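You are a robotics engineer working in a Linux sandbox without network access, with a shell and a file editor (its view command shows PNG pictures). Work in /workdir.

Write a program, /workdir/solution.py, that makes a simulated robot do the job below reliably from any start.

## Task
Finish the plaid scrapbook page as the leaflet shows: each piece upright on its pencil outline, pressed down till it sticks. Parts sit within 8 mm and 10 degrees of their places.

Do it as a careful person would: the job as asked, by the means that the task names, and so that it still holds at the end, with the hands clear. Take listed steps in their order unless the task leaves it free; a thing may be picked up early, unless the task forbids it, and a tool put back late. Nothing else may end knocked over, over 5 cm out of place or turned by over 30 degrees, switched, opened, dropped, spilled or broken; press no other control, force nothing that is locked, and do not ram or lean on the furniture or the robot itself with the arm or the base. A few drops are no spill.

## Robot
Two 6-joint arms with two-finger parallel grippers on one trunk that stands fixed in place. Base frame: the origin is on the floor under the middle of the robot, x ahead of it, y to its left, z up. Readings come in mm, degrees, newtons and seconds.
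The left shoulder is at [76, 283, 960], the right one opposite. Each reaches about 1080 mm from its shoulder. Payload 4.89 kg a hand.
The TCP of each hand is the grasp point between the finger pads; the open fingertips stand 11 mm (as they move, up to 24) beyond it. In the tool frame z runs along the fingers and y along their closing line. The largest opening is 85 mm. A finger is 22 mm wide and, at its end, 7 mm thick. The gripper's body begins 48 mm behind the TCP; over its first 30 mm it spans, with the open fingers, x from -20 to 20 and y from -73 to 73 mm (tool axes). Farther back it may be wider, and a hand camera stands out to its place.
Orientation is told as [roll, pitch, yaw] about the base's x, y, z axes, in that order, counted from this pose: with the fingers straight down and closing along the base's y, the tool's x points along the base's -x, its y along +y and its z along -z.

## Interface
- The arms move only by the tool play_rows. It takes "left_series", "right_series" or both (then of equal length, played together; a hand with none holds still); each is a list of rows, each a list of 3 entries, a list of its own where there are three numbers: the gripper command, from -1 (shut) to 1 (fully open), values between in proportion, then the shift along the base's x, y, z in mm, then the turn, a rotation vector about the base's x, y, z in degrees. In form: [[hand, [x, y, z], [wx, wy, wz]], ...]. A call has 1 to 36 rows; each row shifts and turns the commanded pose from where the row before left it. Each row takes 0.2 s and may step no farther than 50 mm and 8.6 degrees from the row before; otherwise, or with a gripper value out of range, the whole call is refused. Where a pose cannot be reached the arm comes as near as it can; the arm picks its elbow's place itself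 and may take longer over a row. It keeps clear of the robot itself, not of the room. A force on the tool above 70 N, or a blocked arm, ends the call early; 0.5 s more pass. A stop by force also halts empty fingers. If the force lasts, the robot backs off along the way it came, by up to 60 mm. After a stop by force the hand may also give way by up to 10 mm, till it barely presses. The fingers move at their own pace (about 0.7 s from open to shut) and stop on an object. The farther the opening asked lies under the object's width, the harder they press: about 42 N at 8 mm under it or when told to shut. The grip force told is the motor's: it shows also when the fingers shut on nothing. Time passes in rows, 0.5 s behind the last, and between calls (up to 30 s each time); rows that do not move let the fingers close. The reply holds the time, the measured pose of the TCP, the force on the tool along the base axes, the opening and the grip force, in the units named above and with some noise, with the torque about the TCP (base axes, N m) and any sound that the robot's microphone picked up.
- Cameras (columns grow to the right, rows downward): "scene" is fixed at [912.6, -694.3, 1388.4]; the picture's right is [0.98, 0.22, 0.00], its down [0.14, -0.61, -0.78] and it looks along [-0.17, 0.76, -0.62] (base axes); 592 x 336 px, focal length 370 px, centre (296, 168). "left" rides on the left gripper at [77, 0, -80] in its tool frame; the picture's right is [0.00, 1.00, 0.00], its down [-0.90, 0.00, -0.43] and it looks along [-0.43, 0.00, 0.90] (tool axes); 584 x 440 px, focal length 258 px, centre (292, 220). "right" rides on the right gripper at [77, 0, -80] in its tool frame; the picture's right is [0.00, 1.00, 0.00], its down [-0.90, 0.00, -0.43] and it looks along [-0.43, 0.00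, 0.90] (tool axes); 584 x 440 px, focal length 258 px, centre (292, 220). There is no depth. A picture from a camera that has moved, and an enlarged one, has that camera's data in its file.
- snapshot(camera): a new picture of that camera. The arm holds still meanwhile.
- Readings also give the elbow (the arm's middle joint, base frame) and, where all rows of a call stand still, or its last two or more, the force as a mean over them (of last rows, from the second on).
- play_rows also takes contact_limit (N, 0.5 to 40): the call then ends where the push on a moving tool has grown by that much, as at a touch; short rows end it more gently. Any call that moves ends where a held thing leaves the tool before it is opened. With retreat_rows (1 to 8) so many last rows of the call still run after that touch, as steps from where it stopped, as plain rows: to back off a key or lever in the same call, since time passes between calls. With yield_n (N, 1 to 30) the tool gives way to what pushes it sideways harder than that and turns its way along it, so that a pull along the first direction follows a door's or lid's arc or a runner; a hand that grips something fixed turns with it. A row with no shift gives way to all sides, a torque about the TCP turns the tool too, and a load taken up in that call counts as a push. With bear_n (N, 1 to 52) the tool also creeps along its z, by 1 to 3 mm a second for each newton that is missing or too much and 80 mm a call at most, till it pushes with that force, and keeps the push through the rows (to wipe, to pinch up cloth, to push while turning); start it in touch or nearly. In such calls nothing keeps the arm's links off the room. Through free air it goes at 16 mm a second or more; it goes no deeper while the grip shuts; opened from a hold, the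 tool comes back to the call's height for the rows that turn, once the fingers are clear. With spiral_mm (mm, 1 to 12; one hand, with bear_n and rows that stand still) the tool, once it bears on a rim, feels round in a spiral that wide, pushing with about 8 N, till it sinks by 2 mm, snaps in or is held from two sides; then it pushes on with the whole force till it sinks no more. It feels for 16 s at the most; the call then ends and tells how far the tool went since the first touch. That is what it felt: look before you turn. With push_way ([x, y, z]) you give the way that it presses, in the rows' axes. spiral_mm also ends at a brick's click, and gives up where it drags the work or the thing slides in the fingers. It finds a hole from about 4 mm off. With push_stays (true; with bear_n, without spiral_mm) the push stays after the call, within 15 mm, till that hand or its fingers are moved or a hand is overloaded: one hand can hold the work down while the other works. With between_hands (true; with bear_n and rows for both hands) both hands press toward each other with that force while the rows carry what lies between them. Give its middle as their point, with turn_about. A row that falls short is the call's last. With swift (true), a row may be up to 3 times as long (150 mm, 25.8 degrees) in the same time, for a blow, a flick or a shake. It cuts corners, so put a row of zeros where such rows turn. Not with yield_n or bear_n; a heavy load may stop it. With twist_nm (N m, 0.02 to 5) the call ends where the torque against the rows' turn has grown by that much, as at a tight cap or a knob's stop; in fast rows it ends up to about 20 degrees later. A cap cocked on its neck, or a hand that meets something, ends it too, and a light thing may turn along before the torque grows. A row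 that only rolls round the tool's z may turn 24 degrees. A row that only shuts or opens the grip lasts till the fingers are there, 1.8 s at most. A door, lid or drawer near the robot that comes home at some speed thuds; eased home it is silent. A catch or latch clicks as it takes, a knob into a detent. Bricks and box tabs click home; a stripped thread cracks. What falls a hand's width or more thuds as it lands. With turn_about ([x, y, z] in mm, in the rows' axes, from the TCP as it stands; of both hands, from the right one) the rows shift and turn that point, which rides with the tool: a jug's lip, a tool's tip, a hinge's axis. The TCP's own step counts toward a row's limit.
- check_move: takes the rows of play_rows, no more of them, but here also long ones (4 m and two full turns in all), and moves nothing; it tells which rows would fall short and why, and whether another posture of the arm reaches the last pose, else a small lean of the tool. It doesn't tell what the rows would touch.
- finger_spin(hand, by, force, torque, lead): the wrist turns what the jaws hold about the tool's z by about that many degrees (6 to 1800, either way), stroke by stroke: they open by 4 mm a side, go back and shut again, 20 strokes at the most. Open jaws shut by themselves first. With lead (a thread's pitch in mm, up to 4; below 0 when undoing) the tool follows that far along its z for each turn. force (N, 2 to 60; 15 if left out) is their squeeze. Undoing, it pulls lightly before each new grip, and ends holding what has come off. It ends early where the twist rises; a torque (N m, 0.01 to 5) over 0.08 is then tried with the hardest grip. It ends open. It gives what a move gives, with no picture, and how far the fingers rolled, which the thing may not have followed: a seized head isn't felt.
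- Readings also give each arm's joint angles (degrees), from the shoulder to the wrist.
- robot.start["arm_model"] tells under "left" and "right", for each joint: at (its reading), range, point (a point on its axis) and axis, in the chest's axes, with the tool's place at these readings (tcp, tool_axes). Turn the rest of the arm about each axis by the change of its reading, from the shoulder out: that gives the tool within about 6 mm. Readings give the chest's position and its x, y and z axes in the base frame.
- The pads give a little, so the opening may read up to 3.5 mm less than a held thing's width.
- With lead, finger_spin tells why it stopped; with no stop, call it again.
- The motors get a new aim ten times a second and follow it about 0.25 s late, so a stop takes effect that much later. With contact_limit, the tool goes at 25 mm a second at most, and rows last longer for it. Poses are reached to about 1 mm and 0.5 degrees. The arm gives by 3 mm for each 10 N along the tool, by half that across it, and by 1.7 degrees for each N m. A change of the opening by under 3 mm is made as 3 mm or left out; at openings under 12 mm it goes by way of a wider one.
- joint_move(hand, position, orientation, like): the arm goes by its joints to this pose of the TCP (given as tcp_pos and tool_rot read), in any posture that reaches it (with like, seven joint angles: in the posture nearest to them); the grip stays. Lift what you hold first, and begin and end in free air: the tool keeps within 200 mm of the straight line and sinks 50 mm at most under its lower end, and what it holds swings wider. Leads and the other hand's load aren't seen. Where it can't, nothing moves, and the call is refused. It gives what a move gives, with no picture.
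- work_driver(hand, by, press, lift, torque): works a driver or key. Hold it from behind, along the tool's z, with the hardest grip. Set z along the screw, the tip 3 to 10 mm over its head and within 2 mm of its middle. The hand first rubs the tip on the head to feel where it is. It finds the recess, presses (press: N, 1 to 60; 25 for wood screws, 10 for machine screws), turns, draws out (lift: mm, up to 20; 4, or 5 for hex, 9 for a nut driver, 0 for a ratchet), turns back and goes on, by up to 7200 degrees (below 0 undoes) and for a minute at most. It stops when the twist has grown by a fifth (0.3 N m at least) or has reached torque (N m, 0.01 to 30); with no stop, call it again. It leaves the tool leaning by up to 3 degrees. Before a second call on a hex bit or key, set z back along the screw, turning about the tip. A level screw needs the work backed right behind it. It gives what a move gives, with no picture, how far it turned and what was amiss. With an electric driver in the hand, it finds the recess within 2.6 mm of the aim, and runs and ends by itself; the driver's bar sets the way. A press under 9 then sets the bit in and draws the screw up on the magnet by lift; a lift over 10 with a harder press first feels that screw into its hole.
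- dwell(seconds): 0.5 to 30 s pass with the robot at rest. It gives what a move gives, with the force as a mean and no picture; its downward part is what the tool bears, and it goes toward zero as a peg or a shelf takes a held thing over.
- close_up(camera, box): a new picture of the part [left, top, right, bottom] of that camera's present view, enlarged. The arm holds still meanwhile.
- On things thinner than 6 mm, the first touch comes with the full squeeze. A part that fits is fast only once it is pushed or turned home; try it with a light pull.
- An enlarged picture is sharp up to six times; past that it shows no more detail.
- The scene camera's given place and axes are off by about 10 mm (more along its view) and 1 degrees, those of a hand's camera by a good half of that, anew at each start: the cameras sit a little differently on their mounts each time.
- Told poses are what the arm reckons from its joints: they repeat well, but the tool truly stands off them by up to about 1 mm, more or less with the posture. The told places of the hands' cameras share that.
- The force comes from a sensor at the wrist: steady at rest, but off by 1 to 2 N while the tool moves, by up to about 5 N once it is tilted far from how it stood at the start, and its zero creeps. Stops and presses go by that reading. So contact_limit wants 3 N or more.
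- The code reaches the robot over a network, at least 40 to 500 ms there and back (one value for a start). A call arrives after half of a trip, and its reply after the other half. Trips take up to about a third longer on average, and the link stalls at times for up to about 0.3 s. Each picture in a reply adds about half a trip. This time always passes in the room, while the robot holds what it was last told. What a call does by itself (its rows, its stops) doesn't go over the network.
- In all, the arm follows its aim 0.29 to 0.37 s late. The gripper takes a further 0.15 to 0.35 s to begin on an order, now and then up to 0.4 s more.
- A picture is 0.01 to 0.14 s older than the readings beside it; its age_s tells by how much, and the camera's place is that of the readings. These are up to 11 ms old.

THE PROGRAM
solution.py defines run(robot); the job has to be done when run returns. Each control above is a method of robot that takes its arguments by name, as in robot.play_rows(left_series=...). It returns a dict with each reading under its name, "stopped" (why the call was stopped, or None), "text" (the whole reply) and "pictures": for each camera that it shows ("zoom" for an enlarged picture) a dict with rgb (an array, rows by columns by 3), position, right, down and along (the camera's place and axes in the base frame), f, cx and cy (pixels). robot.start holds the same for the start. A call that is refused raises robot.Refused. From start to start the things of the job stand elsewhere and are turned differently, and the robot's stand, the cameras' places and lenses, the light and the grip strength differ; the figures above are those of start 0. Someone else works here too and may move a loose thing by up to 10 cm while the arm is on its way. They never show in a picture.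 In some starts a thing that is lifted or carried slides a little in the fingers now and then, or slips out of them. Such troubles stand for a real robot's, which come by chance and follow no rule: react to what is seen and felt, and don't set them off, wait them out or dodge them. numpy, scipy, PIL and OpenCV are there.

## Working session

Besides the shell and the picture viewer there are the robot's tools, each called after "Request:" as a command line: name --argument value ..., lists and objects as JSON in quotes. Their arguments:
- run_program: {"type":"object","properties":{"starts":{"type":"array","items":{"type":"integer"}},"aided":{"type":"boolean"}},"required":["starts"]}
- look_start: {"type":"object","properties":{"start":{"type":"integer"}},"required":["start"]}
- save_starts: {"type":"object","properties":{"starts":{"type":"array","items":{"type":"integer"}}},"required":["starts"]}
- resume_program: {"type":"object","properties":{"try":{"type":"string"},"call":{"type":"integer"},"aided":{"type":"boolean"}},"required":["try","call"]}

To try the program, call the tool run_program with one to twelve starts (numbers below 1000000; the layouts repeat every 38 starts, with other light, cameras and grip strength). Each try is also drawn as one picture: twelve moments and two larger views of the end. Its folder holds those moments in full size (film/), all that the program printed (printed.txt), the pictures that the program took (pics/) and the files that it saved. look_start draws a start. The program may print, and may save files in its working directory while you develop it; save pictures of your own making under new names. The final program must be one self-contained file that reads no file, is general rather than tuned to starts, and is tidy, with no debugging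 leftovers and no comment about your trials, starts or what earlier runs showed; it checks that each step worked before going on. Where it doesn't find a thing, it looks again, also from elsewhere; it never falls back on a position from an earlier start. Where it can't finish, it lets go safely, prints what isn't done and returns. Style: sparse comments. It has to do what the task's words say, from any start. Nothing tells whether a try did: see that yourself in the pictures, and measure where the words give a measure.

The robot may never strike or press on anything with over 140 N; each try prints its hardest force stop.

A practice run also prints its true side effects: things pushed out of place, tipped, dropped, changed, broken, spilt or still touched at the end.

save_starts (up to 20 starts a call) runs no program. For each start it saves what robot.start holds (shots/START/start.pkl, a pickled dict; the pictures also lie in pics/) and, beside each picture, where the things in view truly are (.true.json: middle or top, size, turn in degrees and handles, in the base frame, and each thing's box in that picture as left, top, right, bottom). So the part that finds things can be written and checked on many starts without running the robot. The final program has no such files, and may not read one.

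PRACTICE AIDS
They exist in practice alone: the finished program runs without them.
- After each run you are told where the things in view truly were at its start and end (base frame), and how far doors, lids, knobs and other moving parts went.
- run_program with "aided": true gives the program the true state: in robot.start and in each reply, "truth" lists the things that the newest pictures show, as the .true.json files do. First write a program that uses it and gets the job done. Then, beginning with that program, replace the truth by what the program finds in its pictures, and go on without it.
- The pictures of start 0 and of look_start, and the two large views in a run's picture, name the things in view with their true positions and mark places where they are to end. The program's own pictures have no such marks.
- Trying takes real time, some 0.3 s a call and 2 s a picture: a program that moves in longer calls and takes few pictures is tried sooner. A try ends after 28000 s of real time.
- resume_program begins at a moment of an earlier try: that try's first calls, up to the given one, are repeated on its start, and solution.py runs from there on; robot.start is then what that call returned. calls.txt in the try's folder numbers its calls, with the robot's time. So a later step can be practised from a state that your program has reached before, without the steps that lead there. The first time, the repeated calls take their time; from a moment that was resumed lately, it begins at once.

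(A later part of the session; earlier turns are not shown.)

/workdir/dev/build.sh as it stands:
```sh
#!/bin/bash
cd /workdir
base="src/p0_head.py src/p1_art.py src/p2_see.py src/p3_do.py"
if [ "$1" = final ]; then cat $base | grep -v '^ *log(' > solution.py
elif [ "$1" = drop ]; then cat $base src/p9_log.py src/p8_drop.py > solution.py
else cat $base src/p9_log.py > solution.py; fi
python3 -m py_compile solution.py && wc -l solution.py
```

```bash
cd /workdir; cat src/p3*.py
```

```text
def attitude(roll, tilt, yaw):
    return Rotation.from_euler("xyz", [roll, tilt, yaw], degrees=True).as_matrix() * [-1, 1, -1]


def tip_drop(gap, tilt):
    """How far the lowest corner of a fingertip lies below the TCP."""
    return tip_length(gap) * np.cos(np.radians(tilt)) + 9.7 * abs(np.sin(np.radians(tilt)))


def pinch(piece, grasp, above=0):
    """The stance that pinches a piece, with the pads square to its edges, or that far above it."""
    yaw = grasp.closing + 90 + grasp.flip
    back = spin(yaw)[:, 0] * (tip_length(grasp.width) - 10) * np.sin(np.radians(grasp.tilt))
    height = tip_drop(grasp.width, grasp.tilt) - grasp.depth + above
    turn = frame(piece) * Rotation.from_euler("xyz", [0, grasp.tilt, yaw], degrees=True)
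    place = on_face(piece, back + grasp[:2]) + frame(piece).apply([0, 0, height])
    return np.r_[place, turn.as_euler("xyz", degrees=True)]


def upright(xy, z, yaw):
    return np.r_[xy, z, 0, 0, yaw]


def drawn_back(stance, by):
    return stance - np.r_[attitude(*stance[3:])[:, 2] * by, 0, 0, 0]


def at_height(stance, z):
    return np.r_[stance[:2], z, stance[3:]]


def finger_room(stance, width, obstacles):
    """The free space beside the closed fingers; less than none if they would stand on something."""
    sides = np.outer([-1, 1], [width / 2 + 2, width / 2 + 7]).ravel()
    tip = tip_length(width)
    fingers = [*product((-9.7, -5, 0, 5, 9.7), sides, [tip]), *product((-11, 11), sides, (tip - 2, tip - 6, tip - 11))]
    points = stance[:3] + fingers @ attitude(*stance[3:]).T
    return min([clearance(points[points[:, 2] < top + .5, :2], polygon) for polygon, top in obstacles] + [20])


class Hand:
    def __init__(self, robot, name):
        self.robot, self.name, self.side = robot, name, 1 if name == "left" else -1
        self.mount, self.floor, self.opening, self.page_pattern = np.zeros(6), 750, 85, None
        self.shoulder = np.array([60, 420 * self.side, 960])
        self.read(robot.start)

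    def read(self, reply):
        self.tcp, self.angles, self.force, self.gap, self.squeeze = (
            np.array(reply[f"{self.name}_{key}"], float)
            for key in ("tcp_pos", "tool_rot", "wrist_force", "finger_gap", "grip_force"))

    @property
    def stance(self):
        return np.r_[self.tcp - [0, 0, self.floor], self.angles]

    @property
    def tips(self):
        return self.stance[2] - tip_drop(self.gap, self.angles[1])

    @property
    def holds(self):
        return self.opening > 0 and self.gap > self.opening + 1.5 and self.squeeze > 2

    def heading(self, xy):
        x, y = xy - self.shoulder[:2]
        return np.degrees(np.arctan2(y, x) + self.side * 134 / np.hypot(x, y))

    def posture(self, stance):
        """Reach to spare, angle of the last joint, and the place of the forearm's end."""
        tool = attitude(*stance[3:])
        wrist = stance[:3] + [0, 0, self.floor] - 242.2 * tool[:, 2]
        across = np.r_[spin(self.heading(wrist[:2]))[:, 1], 0]
        link = np.cross(tool[:, 2], across)
        link /= np.linalg.norm(link)
        end = wrist - 100 * link + 134 * self.side * across
        roll = np.degrees(np.arctan2(tool[:, 1] @ link, -tool[:, 0] @ link))
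        return 817 - np.linalg.norm(end - self.shoulder), roll, end - [0, 0, self.floor]

    def within_reach(self, stance, spare):
        for _ in range(100):
            if self.posture(stance)[0] >= spare:
                break
            stance = stance - np.r_[4 * spin(self.heading(stance[:2]))[:, 0], 0, 0, 0, 0]
        return stance

    def play(self, rows, **options):
        command = float(np.clip(self.opening / 42.5 - 1, -1, 1))
        series = [[command, list(map(float, row[:3])), list(map(float, row[3:]))] for row in rows]
        reply = self.robot.play_rows(**{self.name + "_series": series}, **options)
        self.read(reply)
        log("STOP", reply["stopped"]) if reply["stopped"] and "as much as was asked" not in reply["stopped"] else 0
        return reply["stopped"]

    def route(self, stances, steps):
        """The way through the stances, in steps, as straight as the reach allows."""
        corners = np.array([self.stance, *stances])
        for corner in corners:
            ahead = self.heading(corner[:2])
            corner[5] = ahead + wrap(corner[5] - ahead)
        path = [corners[0]]
        for goal, step in zip(corners[1:], np.broadcast_to(steps, len(stances))):
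            change = goal - path[-1]
            count = max(np.linalg.norm(change[:3]) / step, np.linalg.norm(change[3:]) / 8, 1)
            between = np.linspace(path[-1], goal, int(np.ceil(count)) + 1)[1:-1]
            path += [self.within_reach(stance, 2) for stance in between] + [goal]
        return path

    def travel(self, stances, steps, rest=0, **options):
        """Go through the stances; tells why it was stopped, if it was."""
        path = self.route(stances, steps)
        path = np.array(path + path[-1:] * rest)
        turns = Rotation.from_euler("xyz", path[:, 3:], degrees=True)
        shifts, turns = np.diff(path[:, :3], axis=0), (turns[1:] * turns[:-1].inv()).as_rotvec(degrees=True)
        parts = 1 + np.int32(np.maximum(np.linalg.norm(shifts, axis=1) / 49, np.linalg.norm(turns, axis=1) / 8.5))
        rows = np.repeat(np.c_[shifts, turns] / parts[:, None], parts, 0)
        for first in range(0, len(rows), 36):
            stopped = self.play(rows[first:first + 36], **options)
            if stopped:
                return stopped

    def move(self, *stances, steps=45, rest=1):
        held = self.holds
        for _ in range(2):
            stopped = self.travel(stances, steps, rest)
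            if held and not self.holds:
                raise Trouble("it slipped out of the fingers")
            miss = self.stance - stances[-1]
            if np.linalg.norm(miss[:3]) < 3.5 and abs(wrap(miss[3:])).max() < 2:
                return
            log("MISS", miss, self.posture(self.stance)[:2], self.posture(stances[-1])[:2], self.force)
            if stopped and "force" in stopped:
                break
            stances, steps = stances[-1:], np.min(steps)
        raise Trouble(f"the {self.name} hand didn't get where it was sent")

    def lower(self, z, step=1.3):
        """Go down to a height; tells whether something was touched first."""
        return bool(self.travel([at_height(self.stance, z)], step, contact_limit=3))

    def rise(self, z=65):
        if self.stance[2] < z - 5:
            self.travel([at_height(self.stance, z)], 15)

    def set_fingers(self, opening):
        self.opening = opening
        self.play(np.zeros((2, 6)))

    def look(self):
        picture = self.robot.snapshot(camera=self.name)["pictures"][self.name]
        log("look", keep(self, picture))
        return View(picture, self.tcp, attitude(*self.angles), self.gap, self.mount, self.floor)

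    def look_from(self, camera, yaw, tilt=0):
        """A picture from a place, or from as near to it as the arm gets."""
        ahead = self.heading(camera[:2])
        yaw = ahead + np.clip(wrap(yaw - ahead), -160, 160)
        stance = np.r_[camera - attitude(0, tilt, yaw) @ CAMERA, 0, tilt, yaw]
        if not self.holds:
            self.opening = 85
        self.move(self.within_reach(stance, 15), rest=2)
        return self.look()

    def let_go(self):
        """Set down whatever is held, and rise."""
        if self.holds:
            self.lower(tip_drop(self.gap, self.angles[1]) - 10, 2)
            self.set_fingers(self.gap + 5)
        self.rise()

    def park(self):
        self.rise()
        self.travel([upright([400, 330 * self.side], 1100 - self.floor, 0)], 45)


class Job:
    def __init__(self, robot):
        self.left, self.right = self.hands = Hand(robot, "left"), Hand(robot, "right")
        self.hand, self.page = self.left, None
        self.loose, self.homes, self.stuck = [], [], []

    def use(self, hand):
        if hand is not self.hand:
            self.hand.park()
            self.hand = hand
        return hand

    def target(self, slot):
        return Piece(slot[0], compose(self.page, slot[1:]), ON_PAGE)

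    def laid(self):
        return [self.target(slot) for slot in self.stuck]

    def sits(self, slot, piece, mm, degrees):
        x, y, turn = relative(self.target(slot).pose, piece.pose)
        return np.hypot(x, y) < mm and abs(wrap(turn, symmetry(piece.kind))) < degrees

    def at_home(self, piece):
        return any(np.hypot(*(piece.pose - home.pose)[:2]) < 6 and abs(piece.top - ON_BLOCK) < 2 for home in self.homes)

    def obstacles(self, but):
        """All that lies on the table, as (polygon, height), but for one piece."""
        pieces = [on_face(piece, outline(piece.kind)) for piece in self.loose + self.laid() if piece is not but]
        page = box(-HALF_PAGE, -HALF_PAGE, HALF_PAGE, HALF_PAGE)
        return ([(corners[:, :2], corners[:, 2].max()) for corners in pieces]
                + [(block_under(home), ON_BLOCK - THICKNESS) for home in self.homes]
                + [(placed(self.page, page), 0), (placed(self.page, 10 * page), ON_MAT - THICKNESS)])

    def over_page(self, x, y, z, turn, tilt=0):
        camera = compose(self.page, [x, y, turn])
        return self.hand.look_from(np.r_[camera[:2], z], camera[2], tilt)

    def set_up(self):
        """Find the page and fit both hands' cameras to it, looking from elsewhere if need be."""
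        for x, y, yaw in (600, -40, 0), (600, -250, 0), (560, 120, 0), (450, -100, 45), (640, -150, -60):
            try:
                hand = self.use(self.right)
                view = hand.look_from(np.array([x, y, 1280 - hand.floor]), yaw)
                page, z = spot_page(view)
                self.page, floor, _ = fit_page([view], page, hand.floor + z, hand.mount, (30, .01, .01), (12, 5))
                for hand in self.right, self.left:
                    hand.floor = floor
                    self.calibrate(self.use(hand))
                return
            except Trouble as trouble:
                print("looking for the page:", trouble)
        raise Trouble("the page wasn't found")

    def calibrate(self, hand):
        self.page[2] = wrap(self.page[2] + 45, 90) - 45
        views = [self.over_page(*place) for place in (
            (0, 0, 300, 0, 20), (0, 70, 250, -90), (-100, -100, 150, -90), (-100, -110, 150, 90),
            (90, -60, 240, 90), (-90, 40, 240, 90), (20, 0, 340, 180))]
        page, hand.floor, mount = fit_page(views, self.page, hand.floor, np.zeros(6), (30, 8, 1), (20, 6, 2.5))
        self.page = upright_page(views, page)
        hand.floor += self.feel_page(hand)
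        self.page, _, hand.mount = fit_page(views, self.page, hand.floor, mount, (.01, 8, 1), (2.5,))
        hand.page_pattern = page_pattern(views, self.page, 1.5)

    def feel_page(self, hand):
        hand.opening = 0
        for x, y in (0, 0), (0, -70), (-60, 30):
            above = upright(placed(self.page, np.array([x, y])), 70, hand.angles[2])
            hand.move(above, at_height(above, tip_length(0) + 9), steps=(45, 15))
            touched = hand.lower(tip_length(0) - 6)
            height = hand.tips
            hand.rise()
            if touched and abs(height) < 3.5:
                return height
        raise Trouble("the page wasn't felt where it was seen")

    def overview(self):
        """A picture of the whole page; its pose is found afresh."""
        for x, y, z in (0, -20, 320), (0, -90, 430):
            view = self.over_page(x, y, z, 90, 15)
            page, _ = spot_page(view, [0])
            page[2] = self.page[2] + wrap(page[2] - self.page[2], 90)
            try:
                self.page = fit_page([view], page, self.hand.floor, self.hand.mount, (.01, .01, .01), (10, 3))[0]
                return view
            except Trouble as trouble:
                print("looking at the page:", trouble)
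        raise Trouble("the page wasn't found")

    def track_page(self, view, piece, leeway):
        """Follow the loose page by its plaid. That repeats, so only a small shift can be trusted."""
        for other in self.laid() + [piece]:
            view.hide(footprint(other), other.top)
        page = self.hand.page_pattern.fit([view], Piece("page", self.page, 0))
        log("page", page.score, relative(self.page, page.pose))
        followed = page.score > FAIR_MATCH and abs(relative(self.page, page.pose)).max() < leeway
        if followed:
            self.page = page.pose
        return followed

    def survey(self):
        """Look for the pieces whose places aren't known."""
        known = self.loose + self.laid()
        wanted = Counter(slot[0] for slot in SLOTS) - Counter(piece.kind for piece in known)
        found = []
        for x, y, z in (280, -60, 380), (60, -60, 300), (330, 30, 330), (300, -160, 450):
            hands = sorted(self.hands, key=lambda hand: hand is not self.hand)
            views = [self.over_page(-self.use(hand).side * x, y, z, 90) for hand in hands]
            for on_mat in True, False:
                for (hand, view), kind in product(zip(hands, views), wanted):
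                    middle = Piece(kind, compose(self.page, [-hand.side * x, 0, 0]), ON_BLOCK)
                    found += matches(middle, view, (280, 240), 180, on_mat, 2.5, 3 + 2 * Counter(s[0] for s in SLOTS)[kind])
                chosen = sort_out(found, wanted, known)
                log("survey", "; ".join(f"{p.kind} {p.score:.2f} {relative(self.page, p.pose).round().astype(int)}" for p in chosen))
                if sum(piece.score > GOOD_MATCH for piece in chosen) == sum(wanted.values()):
                    return chosen
        return chosen

    def measure(self, piece):
        """How a piece lies that may have fallen: flat, leaning or on top of another."""
        hand = self.use(self.left if piece.pose[1] > self.page[1] else self.right)
        ahead = np.r_[piece.pose[:2], hand.heading(piece.pose[:2])]
        views = [hand.look_from(np.r_[placed(ahead, np.array([x, y])), 140], ahead[2], tilt)
                 for x, y, tilt in ((-20, 55, 10), (-70, 0, 20), (-20, -55, 10))]
        piece = piece_in_space(piece, views)
        log("measured", piece.kind, piece.score, piece.pose, piece.top, piece.lean)
        if piece.score < FAIR_MATCH:
            raise Trouble("it isn't where it should be")
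        level = min((ON_MAT, ON_PAGE, ON_BLOCK, ON_BLOCK + THICKNESS), key=lambda top: abs(top - piece.top))
        if np.hypot(*piece.lean) < 4 and abs(level - piece.top) < 1.3:
            return piece._replace(top=level, lean=(0, 0))
        return piece

    def find_again(self, kind):
        self.overview()
        self.loose = [piece for piece in self.loose if piece.kind != kind]
        for piece in self.survey():
            try:
                self.loose.append(self.measure(piece))
            except Trouble as trouble:
                print(f"looking at the {piece.kind}: {trouble}")

    def spare_reach(self, hand, stance):
        """Reach to spare, or less than none if the wrist can't turn so or comes near the leaflet."""
        spare, roll, forearm = hand.posture(stance)
        camera = stance[:3] + attitude(*stance[3:]) @ CAMERA
        behind = max(relative(self.page, point)[1] + size - .55 * point[2]
                     for point, size in ((forearm, 65), (camera, 35)))
        return spare if abs(roll) < 170 and behind < 215 and camera[2] > 55 else -1

    def grasps(self, piece, target):
        """The ways to pinch a piece, each with its awkwardness and the room here and at the outline."""
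        obstacles = self.obstacles(piece)
        here, there = ([(polygon, top) for polygon, top in obstacles if clearance([place.pose[:2]], polygon) < 90]
                       for place in (piece, target))
        for (rank, grip), flip, tilt in product(enumerate(GRIPS[piece.kind]), (0, 180), (0, 15, 25, 35, 45)):
            for depth in GRIP_DEPTH, GRIP_DEPTH - .8, GRIP_DEPTH - 1.5:
                grasp = Grasp(*grip, flip, tilt, depth)
                room = finger_room(pinch(piece, grasp), grasp.width, here)
                if room > 0:
                    tight = finger_room(pinch(target, grasp), grasp.width, there) < 4.5
                    awkward = 6 * rank + tilt + 30 * (GRIP_DEPTH - depth + max(0, 4 - room)) + 20 * tight
                    yield grasp, awkward, room, tight
                    break

    def plan(self, slot, tried):
        """The easiest way to bring a fitting piece to its outline; the hand tilts to reach far."""
        target, plans = self.target(slot), []
        for piece in (piece for piece in self.loose if piece.kind == target.kind):
            for (grasp, awkward, room, tight), hand in product(self.grasps(piece, target), self.hands):
                pick, lay = pinch(piece, grasp), pinch(target, grasp)
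                stances = pick, drawn_back(pick, 38), at_height(lay, 70), upright(target.pose[:2], 65, lay[5])
                spare = min(self.spare_reach(hand, stance) for stance in stances)
                if spare > 5:
                    cost = (awkward + max(0, 25 - spare) + abs(hand.posture(pick)[1]) / 30
                            + max(0, -hand.side * pick[1]) / 12 + 6 * (hand is not self.hand)
                            + 25 * tried.count(grasp[:4]) + 12 * tried.count((hand, grasp.flip))
                            + 1000 * self.at_home(piece))
                    plans.append(Plan(cost, hand, piece, grasp, grasp.width + 2 * np.clip(room - 2, 2, 8), tight))
        return min(plans, key=lambda plan: plan.cost, default=None)

    def note(self, old, new):
        self.loose = [new if piece is old else piece for piece in self.loose]
        return new

    def approach(self, plan):
        """Hover over a piece and take a close look at it."""
        hand = self.use(plan.hand)
        hand.rise(45)
        hand.opening = plan.opening
        hover = drawn_back(pinch(plan.piece, plan.grasp, max(0, ON_BLOCK - plan.piece.top)), 40)
        hand.move(hover, rest=2)
        seen = best_match(plan.piece, hand.look(), 12, 15, grounds=(True, False))
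        log(seen.kind, hand.name, tuple(plan.grasp), plan.opening, "seen", seen.score, relative(self.page, seen.pose), relative(plan.piece.pose, seen.pose))
        if (abs(relative(plan.piece.pose, seen.pose)) > 6).any():
            raise Trouble("it has been moved")
        return plan._replace(piece=self.note(plan.piece, seen))

    def pick(self, plan):
        hand, piece, grasp = plan.hand, plan.piece, plan.grasp
        stance = pinch(piece, grasp)
        hand.move(pinch(piece, grasp, grasp.depth + 6), steps=10)
        if hand.travel([stance], 2, contact_limit=3) and hand.stance[2] > stance[2] + 1.5:
            raise Trouble("a finger met something")
        hand.set_fingers(grasp.width - 5)
        log("grip", hand.gap, hand.squeeze, "low", stance[2] - hand.stance[2], hand.force)
        if not hand.holds or abs(hand.gap - grasp.width) > 3.5:
            hand.set_fingers(plan.opening)
            raise Trouble("the fingers missed it")

    def peel(self, plan):
        """Tip a piece off what it may have stuck to, toward the middle of the page."""
        piece, grasp = plan.piece, plan.grasp
        downhill = spin(piece.pose[2] + grasp.closing)[:, 0]
        downhill *= np.copysign(1, downhill @ (self.page - piece.pose)[:2])
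        lift = 1 + (grasp.width / 2 + 7) * np.sin(np.radians(PEEL))
        tipped = piece._replace(top=piece.top + lift, lean=PEEL * spin(90) @ downhill)
        plan.hand.move(pinch(tipped, grasp), steps=2)

    def carry(self, plan, goal):
        hand = plan.hand
        level = max(hand.stance[2] + 10, tip_drop(plan.grasp.width, plan.grasp.tilt) + CARRY)
        hand.move(at_height(hand.stance, level), at_height(goal, level), goal, steps=(5, 30, 7), rest=2)

    def line_up(self, slot, plan):
        """Carry the piece until a look shows it just over its outline."""
        hand, grasp = plan.hand, plan.grasp
        drop, leeway = tip_drop(grasp.width, grasp.tilt), 3
        in_hand = relative(self.target(slot).pose, pinch(self.target(slot), grasp)[[0, 1, 5]])

        def aim(tips):
            x, y, yaw = compose(self.target(slot).pose, in_hand)
            return np.array([x, y, drop + tips, 0, grasp.tilt, yaw])

        for _ in range(4):
            self.carry(plan, aim(HOVER))
            view = hand.look()
            held = best_match(self.target(slot)._replace(top=hand.tips + grasp.depth), view, 15, 30, WEAK_MATCH)
            in_hand = relative(held.pose, hand.stance[[0, 1, 5]])
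            if not self.track_page(view, held, leeway):
                hand.rise()
                self.overview()
                leeway = 8
            elif self.sits(slot, held, 6, 6):
                log("held", held.score, relative(self.target(slot).pose, held.pose))
                return hand.move(aim(ON_PAGE + 1.3))
            log("again", held.score, relative(self.target(slot).pose, held.pose))
        raise Trouble("it couldn't be lined up")

    def lay(self, slot, plan):
        """Take a piece to its outline and set it down; tells how it lies then."""
        hand = plan.hand
        self.pick(plan)
        source = hand.stance
        try:
            if not self.at_home(plan.piece) and not any(plan.piece.lean):
                self.peel(plan)
            self.line_up(slot, plan)
        except Trouble:
            if hand.holds:
                self.carry(plan, at_height(source, source[2] + 5))
            raise
        # With no room beside the outline, the fingertips stay above the neighbours.
        if not plan.tight:
            hand.lower(hand.stance[2] - HOVER, 1.5)
        log("down", hand.tips, hand.force, plan.tight)
        hand.set_fingers(hand.gap + 4)
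        hand.move(*(at_height(hand.stance, hand.stance[2] + up) for up in (6, 35)), steps=(3, 15), rest=2)
        view = hand.look()
        lying = best_match(self.target(slot), view, 15, 30)
        if not self.track_page(view, lying, 8):
            raise Trouble("the page has moved")
        log("lying", lying.score, relative(self.target(slot).pose, lying.pose))
        if not self.sits(slot, lying, 5, 6):
            raise Trouble("it lies off its outline")
        return self.note(plan.piece, lying)

    def press(self, piece):
        hand = self.hand
        hand.set_fingers(0)
        above = upright(piece.pose[:2], hand.stance[2], hand.angles[2])
        hand.move(above, at_height(above, tip_length(0) + ON_PAGE + 2), steps=(30, 9))
        for _ in range(2):
            hand.play(np.zeros((6, 6)), bear_n=PRESS_FORCE)
            log("press", hand.force, hand.tips)
            if hand.force[2] > .75 * PRESS_FORCE and abs(hand.tips - ON_PAGE) < 2:
                return hand.rise()
        raise Trouble("it wasn't pressed flat")

    def attach(self, slot):
        """Get a piece onto its outline and press it down; tells whether that went without a hitch."""
        tried = []
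        for attempt in range(ATTEMPTS):
            try:
                if attempt:
                    self.find_again(slot[0])
                plan = self.plan(slot, tried)
                if plan is None:
                    raise Trouble("it wasn't found where a hand can take it")
                tried += [plan.grasp[:4], (plan.hand, plan.grasp.flip)]
                plan = self.approach(plan)
                piece = plan.piece
                if not (self.sits(slot, piece, 3, 4) and piece.top == ON_PAGE):
                    piece = self.lay(slot, plan)
                self.press(piece)
                self.loose = [other for other in self.loose if other is not piece]
                self.stuck.append(slot)
                return attempt == 0
            except Trouble as trouble:
                print(f"{slot[0]}: {trouble}")
                log("TROUBLE", slot[0], trouble)
                self.hand.let_go()
        raise Trouble(f"the {slot[0]} couldn't be put in place")

    def review(self):
        """Look at the page and strike off the pieces that don't sit on their outlines."""
        doubtful = list(self.stuck)
        view = self.overview()
        for place in (), (-70, 0, 220, 90, 15), (70, 0, 220, 90, 15):
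            if doubtful and place:
                view = self.over_page(*place)
            for slot in list(doubtful):
                found = matches(self.target(slot), view, (10, 10), 15, False, 1.5, 2)
                log("review", slot[0], [(round(p.score, 2), relative(self.target(slot).pose, p.pose)) for p in found[:1]])
                if any(piece.score > FAIR_MATCH and self.sits(slot, piece, 6.5, 8) for piece in found):
                    doubtful.remove(slot)
        self.stuck = [slot for slot in self.stuck if slot not in doubtful]

    def next_slot(self):
        """Of the first unfinished step, the piece hardest to reach, while the fingers have most room."""
        for step in STEPS:
            plans = {slot: self.plan(slot, []) for slot in step if slot not in self.stuck}
            if plans:
                return max(plans, key=lambda slot: plans[slot].grasp.tilt if plans[slot] else 0)

    def make_page(self):
        self.set_up()
        self.loose = self.survey()
        self.homes = list(self.loose)
        for _ in range(len(SLOTS) + 5):
            smooth = self.attach(self.next_slot())
            if not smooth or len(self.stuck) == len(SLOTS):
                self.review()
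            if len(self.stuck) == len(SLOTS):
                return


def run(robot):
    job = Job(robot)
    try:
        job.make_page()
    except (Trouble, robot.Refused) as trouble:
        print("stopping:", trouble)
    try:
        job.hand.let_go()
        job.hand.park()
    except robot.Refused as trouble:
        print("the hand couldn't be drawn back:", trouble)
    missing = [slot[0] for slot in SLOTS if slot not in job.stuck]
    print("Not done: " + ", ".join(missing) if missing else "All pieces are pressed down on their outlines.")
```

```bash
cd /workdir; cat src/p8*.py src/p9*.py; cat dev/ld.py dev/stats.py dev/moved.py dev/drops.py dev/dropview.py; ls runs | tail -8
```

```text
_rng = None
_line_up, _play, _look = Job.line_up, Hand.play, Hand.look
DROP = {"armed": False, "done": set(), "p": .6}


def line_up_dropping(self, slot, plan):
    global _rng
    if _rng is None:
        _rng = np.random.default_rng(int(self.robot.start["pictures"]["scene"]["rgb"].sum()) % 100000)
    if slot not in DROP["done"]:
        DROP["done"].add(slot)
        DROP["armed"] = _rng.random() < DROP["p"]
    DROP["job"] = self
    return _line_up(self, slot, plan)


def play_dropping(self, rows, **options):
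    if not DROP["armed"]:
        return _play(self, rows, **options)
    DROP["armed"] = False
    k = int(_rng.integers(3, len(rows) - 4))
    shut, wide = (float(np.clip(o / 42.5 - 1, -1, 1)) for o in (self.opening, self.gap + 6))
    series = [[shut if i < k else wide, list(map(float, r[:3])), list(map(float, r[3:]))] for i, r in enumerate(rows[:k + 2])]
    self.opening = self.gap + 6
    self.read(self.robot.play_rows(**{self.name + "_series": series + [[wide, [0, 0, 0], [0, 0, 0]]] * 2}))
    log("INJECTED", k, len(rows))
    DROP["tell"] = True
    return "dropped"


def look_telling(self):
    reply = self.robot.snapshot(camera=self.name)
    picture = reply["pictures"][self.name]
    log("look", keep(self, picture))
    if "truth" in reply:
        import pickle
        pickle.dump(reply["truth"], open(f"truth_{len(KEPT)}.pkl", "wb")) if DROP.pop("tell", 0) else 0
    return View(picture, self.tcp, attitude(*self.angles), self.gap, self.mount, self.floor)


Job.line_up, Hand.play, Hand.look = line_up_dropping, play_dropping, look_telling


def log(*things):
    np.set_printoptions(suppress=True, precision=1, linewidth=250, legacy="1.25")
    print("#", *[round(float(t), 2) if isinstance(t, (float, np.floating)) or getattr(t, "shape", 1) == () and not isinstance(t, bool) else t for t in things], file=LOG, flush=True)


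def keep(hand, picture):
    import json
    KEPT.append(1)
    print(json.dumps(dict(n=len(KEPT), hand=hand.name, tcp=hand.tcp.tolist(), angles=hand.angles.tolist(), gap=float(hand.gap), mount=hand.mount.tolist(), floor=float(hand.floor))), file=LOOKS, flush=True)
    return len(KEPT)


LOG, LOOKS, KEPT = open("log.txt", "w"), open("looks.txt", "w"), []
import sys, json, glob, cv2, numpy as np
sys.path.insert(0,'/workdir/dev')
src=''.join(open(f'/workdir/src/{n}.py').read() for n in ('p0_head','p1_art','p2_see','p3_do'))
exec(compile(src,'sol','exec'))
np.set_printoptions(suppress=True,precision=2,linewidth=200,legacy="1.25")
def load(d,n,gap,floor=747.5,mount=np.zeros(6)):
    f=sorted(glob.glob(f'/workdir/runs/{d}/pics/{int(n):03d}_*.png'))[0]
    p={k:np.array(v) if isinstance(v,list) else v for k,v in json.load(open(f[:-4]+'.json')).items()}
    p['rgb']=cv2.imread(f)[...,::-1].copy()
    cam=np.array([[0,1,0],[-.9027,0,-.4303],[-.4303,0,.9027]]).T
    tool=np.array([p['right'],p['down'],p['along']]).T@cam.T
    tcp=p['position']-tool@[77,0,-80]
    v=View(p,tcp,tool,gap,mount,floor); v.tcp=tcp-[0,0,floor]; v.tool=tool
    return v
def page_of(bx,by): return np.r_[np.array([bx,by])-spin(-45)@[300,110],-45]
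def looks(d):
    fs=[f for f in sorted(glob.glob(f'/workdir/runs/{d}/pics/*.png'),key=lambda f:int(f.split('/')[-1].split('_')[0])) if not f.split('/')[-1].startswith('000')]
    return [(f,json.loads(l)) for f,l in zip(fs,open(f'/workdir/runs/{d}/looks.txt'))]
def view_of(f,m):
    p={k:np.array(v) if isinstance(v,list) else v for k,v in json.load(open(f[:-4]+'.json')).items()}
    p['rgb']=cv2.imread(f)[...,::-1].copy()
    v=View(p,np.array(m['tcp']),attitude(*m['angles']),m['gap'],np.array(m['mount']),m['floor']); v.m=m; v.f=f
    return v
def topdown(v,pose,half,res,z=0):
    pts=placed(pose,grid(half[0],half[1],res))[::-1]
    return cv2.remap(v.picture['rgb'],np.float32(v.pixels(pts,z)),None,cv2.INTER_LINEAR)
def sheet(ims,cols,name):
    ims=list(ims)
    while len(ims)%cols: ims.append(ims[0]*0)
    cv2.imwrite(f'/workdir/pics/{name}.png',np.vstack([np.hstack(ims[i:i+cols]) for i in range(0,len(ims),cols)])[...,::-1])
import sys,re,glob,collections,numpy as np
np.set_printoptions(suppress=True,precision=2,linewidth=200)
R=collections.defaultdict(lambda: collections.defaultdict(list))
for d in sys.argv[1:]:
  for f in glob.glob(f'/workdir/runs/{d}*/log.txt'):
    kind=None
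    for l in open(f):
        t=l[2:].strip()
        nums=lambda s:[float(x) for x in re.findall(r'-?\d+\.?\d*(?:e-?\d+)?',s)]
        if ' seen ' in t:
            kind=re.split(' (left|right) ',t)[0]; n=nums(t.split(' seen ')[1]); R[kind]['seen'].append([n[0],n[-1]])
        elif t.startswith(('held','lying','page','down','again')) and kind: R[kind][t.split()[0]].append(nums(t))
        elif t.startswith('press'): R[kind]['press'].append(nums(t))
for k,r in R.items():
    s=np.array(r['seen']);h=np.array(r['held']);y=np.array(r['lying']);p=np.array(r['page']);d=np.array(r['down']);pr=np.array(r['press'])
    print(f"{k:17s} n{len(y):3d} seen>={s[:,0].min():.2f} top {s[:,1].min():.1f}-{s[:,1].max():.1f} | held>={h[:,0].min():.2f} max{abs(h[:,1:4]).max(0)} | down {d[:,0].min():.1f}..{np.median(d[:,0]):.1f}..{d[:,0].max():.1f} | lying>={y[:,0].min():.2f} mean{y[:,1:4].mean(0).round(1)} max{abs(y[:,1:4]).max(0)} top {y[:,4].min():.1f}-{y[:,4].max():.1f} | page>={p[:,0].min():.2f} | press {pr[:,2].min():.0f} {pr[:,3].min():.1f}-{pr[:,3].max():.1f} again {len(r['again'])}")
import sys,re,glob,numpy as np
N={'tree snapshot':[(-370,75)],'wreath snapshot':[(-370,-70)],'bauble':[(-270,105)],'striped ornament':[(-270,0)],'bell':[(-270,-105)],'bow':[(-200,100),(-200,0),(-200,-100)],'banner':[(300,110)],'letter U':[(205,20)],'letter Y':[(270,20)],'letter J':[(335,20)],'letter L':[(400,20)],'tag':[(235,-85)],'disc':[(330,-85),(398,-85)]}
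nums=lambda s:[float(x) for x in re.findall(r'-?\d+\.?\d*(?:e-?\d+)?',s)]
for d in sys.argv[1:]:
  for f in sorted(glob.glob(f'/workdir/runs/{d}*/log.txt')):
    out=[];first=True;pg=[]
    for l in open(f):
        t=l[2:].strip()
        if t.startswith('survey') and first:
            first=False; items=t[7:].split('; ')
            if len(items)!=16: out.append(f'first survey {len(items)}')
            for it in items:
                k=re.match(r'[A-Za-z ]+?(?= \d)',it).group(); n=nums(it)
                if min(np.hypot(n[1]-a,n[2]-b) for a,b in N[k])>7 or abs(n[3])>4 or n[0]<.67: out.append('S:'+it)
        elif ' seen ' in t:
            k=re.split(' (left|right) ',t)[0]; n=nums(t.split(' seen ')[1])
            if min(np.hypot(n[1]-a,n[2]-b) for a,b in N[k])>8 or abs(n[3])>4: out.append(f'{k} {n}')
        elif t.startswith('page'):
            n=nums(t)
            if max(map(abs,n[1:]))>2.5 or n[0]<.75: out.append(t)
        elif t.startswith('again'): out.append(t)
        elif t.startswith('held') and max(map(abs,nums(t)[1:]))>3.2: out.append(t)
    print(f.split('/')[-2],out)
import sys,pickle,re,os
sys.path.insert(0,'/workdir/dev')
from ld import *
def events(d):
    L=open(f'/workdir/runs/{d}/log.txt').read().split('\n')
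    out=[]
    for i,l in enumerate(L):
        if 'INJECTED' in l:
            kind=re.match(r'# TROUBLE (.*) it slipped',L[i+1]); kind=kind.group(1) if kind else '?'
            n=next(int(x.split()[-1]) for x in L[i:] if x.startswith('# look'))
            rest=[]
            for x in L[i+2:]:
                if 'INJECTED' in x: break
                if x.startswith('# press'): rest.append('P')
                if x.startswith('# TROUBLE'): rest.append(x[10:].replace(kind,'')[:14])
                if len(rest)>5 or rest[-1:]==['P']: break
            out.append((kind,n,l.split()[2:],rest))
    return out
if __name__=='__main__':
  for d in sorted(glob.glob(f'/workdir/runs/{sys.argv[1]}_*')):
    d=d.split('/')[-1]; print(d)
    for kind,n,k,rest in events(d): print('  ',kind,n,k,rest)
import sys,pickle
sys.path.insert(0,'/workdir/dev')
from drops import *
NAMES={'tree snapshot':'matted','wreath snapshot':'matted','bell':'bell','striped ornament':'striped','bauble':'bauble','bow':'bow','banner':'banner','disc':'disc','tag':'tag',**{'letter '+c:'letter '+c.lower() for c in 'JULY'}}
for d in sorted(glob.glob(f'/workdir/runs/{sys.argv[1]}_*')):
    d=d.split('/')[-1]; print(d); L=looks(d)
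    log_lines=open(f'/workdir/runs/{d}/log.txt').read().split('\n')
    for kind,n,k,rest in events(d):
        T=pickle.load(open(f'/workdir/runs/{d}/truth_{n}.pkl','rb'))
        c=[t for t in T if NAMES[kind] in t['name']]
        print('  ',kind,n,[(t['centre'],t['tilt'],t['foot_top_z']) for t in c if t['foot_top_z']!=[753,758] and (t['tilt'] or t['foot_top_z']!=[748,753] or len(c)==1)],len(rest))
031_start15
031_start21
031_start22
031_start23
031_start25
031_start4
032_start26
032_start28
```

```bash
cd /workdir; sed -i 's/int(self.robot.start/int(self.left.robot.start/' src/p8_drop.py; dev/build.sh
```

```text
1063 solution.py
```

Request:
run_program --starts '[29,30]'

```text
start 29: the program ran to its end; ended at 460 s after 197 calls; force stops 0; side effects: none; picture: runs/033_start29/film.png
truly, at the start (base frame, mm): chipboard bauble middle [601.0, 184.0, 755.0], turned -45.0 degrees; striped ornament middle [527.0, 109.0, 755.0], turned -45.0 degrees; chipboard bell middle [453.0, 35.0, 755.0], turned -45.0 degrees; chipboard bow middle [647.0, 131.0, 755.0], turned -45.0 degrees; chipboard bow middle [576.0, 60.0, 755.0], turned -45.0 degrees; chipboard bow middle [505.0, -11.0, 755.0], turned -45.0 degrees; matted snapshot middle [509.0, 233.0, 755.0], turned -45.0 degrees; matted snapshot middle [407.0, 131.0, 755.0], turned -45.0 degrees; title banner middle [1008.0, -216.0, 755.0], turned -45.0 degrees; letter j tile middle [969.0, -304.0, 755.0], turned -45.0 degrees; letter u tile middle [877.0, -212.0, 755.0], turned -45.0 degrees; letter l tile middle [1015.0, -350.0, 755.0], turned -45.0 degrees; letter y tile middle [923.0, -258.0, 755.0], turned -45.0 degrees; date tag middle [824.0, -308.0, 755.0], turned -45.0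 degrees; snowflake disc middle [891.0, -375.0, 755.0], turned -45.0 degrees; snowflake disc middle [939.0, -423.0, 755.0], turned -45.0 degrees
truly, at the end (base frame, mm): chipboard bauble middle [601.0, 184.0, 755.0], turned -45.0 degrees; striped ornament middle [527.0, 109.0, 755.0], turned -45.0 degrees; chipboard bell middle [453.0, 35.0, 755.0], turned -45.0 degrees; chipboard bow middle [576.0, 60.0, 755.0], turned -45.0 degrees; chipboard bow middle [505.0, -11.0, 755.0], turned -45.0 degrees; matted snapshot middle [650.0, 107.0, 757.0], turned -47.0 degrees; matted snapshot middle [407.0, 131.0, 755.0], turned -45.0 degrees; title banner middle [1008.0, -216.0, 755.0], turned -45.0 degrees; letter j tile middle [969.0, -304.0, 755.0], turned -45.0 degrees; letter u tile middle [877.0, -212.0, 755.0], turned -45.0 degrees; letter l tile middle [1015.0, -350.0, 755.0], turned -45.0 degrees; letter y tile middle [923.0, -258.0, 755.0], turned -45.0 degrees; date tag middle [824.0, -308.0, 755.0], turned -45.0 degrees; snowflake disc middle [891.0, -375.0, 755.0], turned -45.0 degrees; snowflake disc middle [939.0, -423.0, 755.0], turned -45.0 degrees
tree snapshot: it slipped out of the fingers
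tree snapshot: it wasn't found where a hand can take it
tree snapshot: it wasn't found where a hand can take it
tree snapshot: it wasn't found where a hand can take it
tree snapshot: it wasn't found where a hand can take it
tree snapshot: it wasn't found where a hand can take it
stopping: the tree snapshot couldn't be put in place
Not done: tree snapshot, wreath snapshot, bell, striped ornament, bauble, bow, bow, bow, banner, letter Y, letter L, letter U, letter J, disc, disc, tag

start 30: the program ran to its end; ended at 565 s after 304 calls; force stops 0; side effects: none; picture: runs/033_start30/film.png
truly, at the start (base frame, mm): chipboard bauble middle [566.0, 290.0, 755.0], turned -45.0 degrees; striped ornament middle [492.0, 216.0, 755.0], turned -45.0 degrees; chipboard bell middle [417.0, 141.0, 755.0], turned -45.0 degrees; chipboard bow middle [611.0, 237.0, 755.0], turned -45.0 degrees; chipboard bow middle [541.0, 166.0, 755.0], turned -45.0 degrees; chipboard bow middle [470.0, 95.0, 755.0], turned -45.0 degrees; matted snapshot middle [474.0, 339.0, 755.0], turned -45.0 degrees; matted snapshot middle [371.0, 237.0, 755.0], turned -45.0 degrees; title banner middle [972.0, -110.0, 755.0], turned -45.0 degrees; letter j tile middle [933.0, -198.0, 755.0], turned -45.0 degrees; letter u tile middle [841.0, -106.0, 755.0], turned -45.0 degrees; letter l tile middle [979.0, -244.0, 755.0], turned -45.0 degrees; letter y tile middle [887.0, -152.0, 755.0], turned -45.0 degrees; date tag middle [788.0, -202.0, 755.0], turned -45.0 degrees; snowflake disc middle [856.0, -269.0, 755.0], turned -45.0 degrees; snowflake disc middle [904.0, -317.0, 755.0], turned -45.0 degrees
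truly, at the end (base frame, mm): chipboard bauble middle [707.0, 15.0, 750.0], turned -45.0 degrees; striped ornament middle [698.0, -64.0, 750.0], turned -45.0 degrees; chipboard bell middle [773.0, -57.0, 750.0], turned -45.0 degrees; chipboard bow middle [743.0, 51.0, 750.0], turned -45.0 degrees; chipboard bow middle [735.0, -27.0, 750.0], turned -45.0 degrees; chipboard bow middle [807.0, -24.0, 750.0], turned -45.0 degrees; matted snapshot middle [669.0, 167.0, 751.0], turned -40.0 degrees; matted snapshot middle [713.0, 112.0, 750.0], turned -49.0 degrees; title banner middle [638.0, 85.0, 750.0], turned -45.0 degrees; letter j tile middle [567.0, 91.0, 751.0], turned -45.0 degrees; letter u tile middle [593.0, 64.0, 750.0], turned -45.0 degrees; letter l tile middle [619.0, 39.0, 750.0], turned -45.0 degrees; letter y tile middle [646.0, 12.0, 750.0], turned -45.0 degrees; date tag middle [549.0, 12.0, 750.0], turned -42.0 degrees; snowflake disc middle [613.0, -64.0, 750.0], turned -46.0 degrees; snowflake disc middle [688.0, -140.0, 751.0], turned -46.0 degrees
All pieces are pressed down on their outlines.
```

```bash
cd /workdir; cat runs/033_start29/log.txt | cut -c1-260; ls runs/033_start29/pics | tr '\n' ' '
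```

```text
# look 1
# look 2
# look 3
# look 4
# look 5
# look 6
# look 7
# look 8
# look 9
# look 10
# look 11
# look 12
# look 13
# look 14
# look 15
# look 16
# look 17
# survey striped ornament 0.92 [-270    0    0]; bauble 0.91 [-270  104    0]; letter J 0.90 [335  20   0]; bow 0.89 [-200    0    0]; bow 0.89 [-200 -100    0]; disc 0.88 [330 -85   0]; disc 0.88 [398 -85   0]; bow 0.88 [-200  100    0]; letter U 0.87 [205  2
# look 18
# tree snapshot left (0, 8, 0, 57, 0, 0, 4) 73.0 seen 0.85 [-370.1   74.4   -0. ] [-0.3 -0.6 -0. ]
# grip 57.4 23.3 low -0.75 [-1.3  0.4  2.8]
# STOP stopped in row 12 (left hand): the held thing left the tool; the commanded pose is now the measured one
# TROUBLE tree snapshot it slipped out of the fingers
# look 19
# look 20
# look 21
# survey 
# survey tree snapshot 0.53 [-178   86   -4]
# look 22
# look 23
# survey tree snapshot 0.56 [-181   86   -8]
# survey tree snapshot 0.58 [-181   86   -8]
# look 24
# look 25
# survey tree snapshot 0.58 [-181   86   -8]
# survey tree snapshot 0.58 [-181   86   -8]
# look 26
# look 27
# survey tree snapshot 0.58 [-181   86   -8]
# survey tree snapshot 0.58 [-181   86   -8]
# look 28
# look 29
# look 30
# measured tree snapshot 0.86 [650.3 106.7 -47.1] 11.33 [13.  12.1]
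# TROUBLE tree snapshot it wasn't found where a hand can take it
# look 31
# look 32
# look 33
# survey 
# survey tree snapshot 0.51 [-178   85   -4]
# look 34
# look 35
# survey tree snapshot 0.55 [-179   85   -8]
# survey tree snapshot 0.56 [-180   85   -8]
# look 36
# look 37
# survey tree snapshot 0.56 [-180   85   -8]
# survey tree snapshot 0.56 [-180   85   -8]
# look 38
# look 39
# survey tree snapshot 0.56 [-180   85   -8]
# survey tree snapshot 0.56 [-180   85   -8]
# look 40
# look 41
# look 42
# measured tree snapshot 0.86 [650.4 106.8 -47.1] 11.67 [13.4 12.4]
# TROUBLE tree snapshot it wasn't found where a hand can take it
# look 43
# look 44
# look 45
# survey 
# survey tree snapshot 0.53 [-178   86   -4]
# look 46
# look 47
# survey tree snapshot 0.56 [-180   86   -9]
# survey tree snapshot 0.57 [-180   86   -8]
# look 48
# look 49
# survey tree snapshot 0.57 [-180   86   -8]
# survey tree snapshot 0.57 [-180   86   -8]
# look 50
# look 51
# survey tree snapshot 0.57 [-180   86   -8]
# survey tree snapshot 0.57 [-180   86   -8]
# look 52
# look 53
# look 54
# measured tree snapshot 0.86 [650.5 106.7 -47. ] 11.6 [13.3 12. ]
# TROUBLE tree snapshot it wasn't found where a hand can take it
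# look 55
# look 56
# look 57
# survey 
# survey tree snapshot 0.51 [-178   85   -4]
# look 58
# look 59
# survey tree snapshot 0.55 [-179   85   -8]
# survey tree snapshot 0.57 [-180   86   -8]
# look 60
# look 61
# survey tree snapshot 0.57 [-180   86   -8]
# survey tree snapshot 0.57 [-180   86   -8]
# look 62
# look 63
# survey tree snapshot 0.57 [-180   86   -8]
# survey tree snapshot 0.57 [-180   86   -8]
# look 64
# look 65
# look 66
# measured tree snapshot 0.86 [650.4 106.8 -47. ] 11.41 [13.6 12.1]
# TROUBLE tree snapshot it wasn't found where a hand can take it
# look 67
# look 68
# look 69
# survey 
# survey tree snapshot 0.52 [-178   86   -4]
# look 70
# look 71
# survey tree snapshot 0.55 [-179   86   -8]
# survey tree snapshot 0.56 [-179   86   -8]
# look 72
# look 73
# survey tree snapshot 0.56 [-179   86   -8]
# survey tree snapshot 0.56 [-179   86   -8]
# look 74
# look 75
# survey tree snapshot 0.56 [-179   86   -8]
# survey tree snapshot 0.56 [-179   86   -8]
# look 76
# look 77
# look 78
# measured tree snapshot 0.87 [650.4 106.7 -47.1] 11.28 [13.2 12.2]
# TROUBLE tree snapshot it wasn't found where a hand can take it
000_left.json 000_left.png 000_right.json 000_right.png 000_scene.json 000_scene.png 003_right.json 003_right.png 006_right.json 006_right.png 009_right.json 009_right.png 011_right.json 011_right.png 014_right.json 014_right.png 016_right.json 016_right.png 018_right.json 018_right.png 021_right.json 021_right.png 029_left.json 029_left.png 032_left.json 032_left.png 034_left.json 034_left.png 037_left.json 037_left.png 039_left.json 039_left.png 041_left.json 041_left.png 044_left.json 044_left.png 051_left.json 051_left.png 055_right.json 055_right.png 059_left.json 059_left.png 068_left.json 068_left.png 070_left.json 070_left.png 074_right.json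 074_right.png 077_right.json 077_right.png 080_left.json 080_left.png 084_left.json 084_left.png 087_right.json 087_right.png 090_right.json 090_right.png 093_left.json 093_left.png 096_left.json 096_left.png 098_left.json 098_left.png 100_left.json 100_left.png 103_left.json 103_left.png 106_left.json 106_left.png 109_right.json 109_right.png 112_right.json 112_right.png 115_left.json 115_left.png 118_left.json 118_left.png 121_right.json 121_right.png 124_right.json 124_right.png 127_left.json 127_left.png 130_left.json 130_left.png 132_left.json 132_left.png 134_left.json 134_left.png 137_left.json 137_left.png 139_left.json 139_left.png 143_right.json 143_right.png 145_right.json 145_right.png 149_left.json 149_left.png 151_left.json 151_left.png 154_right.json 154_right.png 157_right.json 157_right.png 160_left.json 160_left.png 162_left.json 162_left.png 165_left.json 165_left.png 167_left.json 167_left.png 170_left.json 170_left.png 172_left.json 172_left.png 175_right.json 175_right.png 178_right.json 178_right.png 181_left.json 181_left.png 184_left.json 184_left.png 187_right.json 187_right.png 189_right.json 189_right.png 193_left.json 193_left.png 195_left.json 195_left.png 197_left.json 197_left.png 199_left.json 199_left.png 202_left.json 202_left.png 205_left.json 205_left.png 208_right.json 208_right.png 210_right.json 210_right.png 213_left.json 213_left.png 216_left.json 216_left.png 219_right.json 219_right.png 221_right.json 221_right.png 224_left.json 224_left.png 227_left.json 227_left.png 229_left.json 229_left.png 231_left.json 231_left.png 
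```

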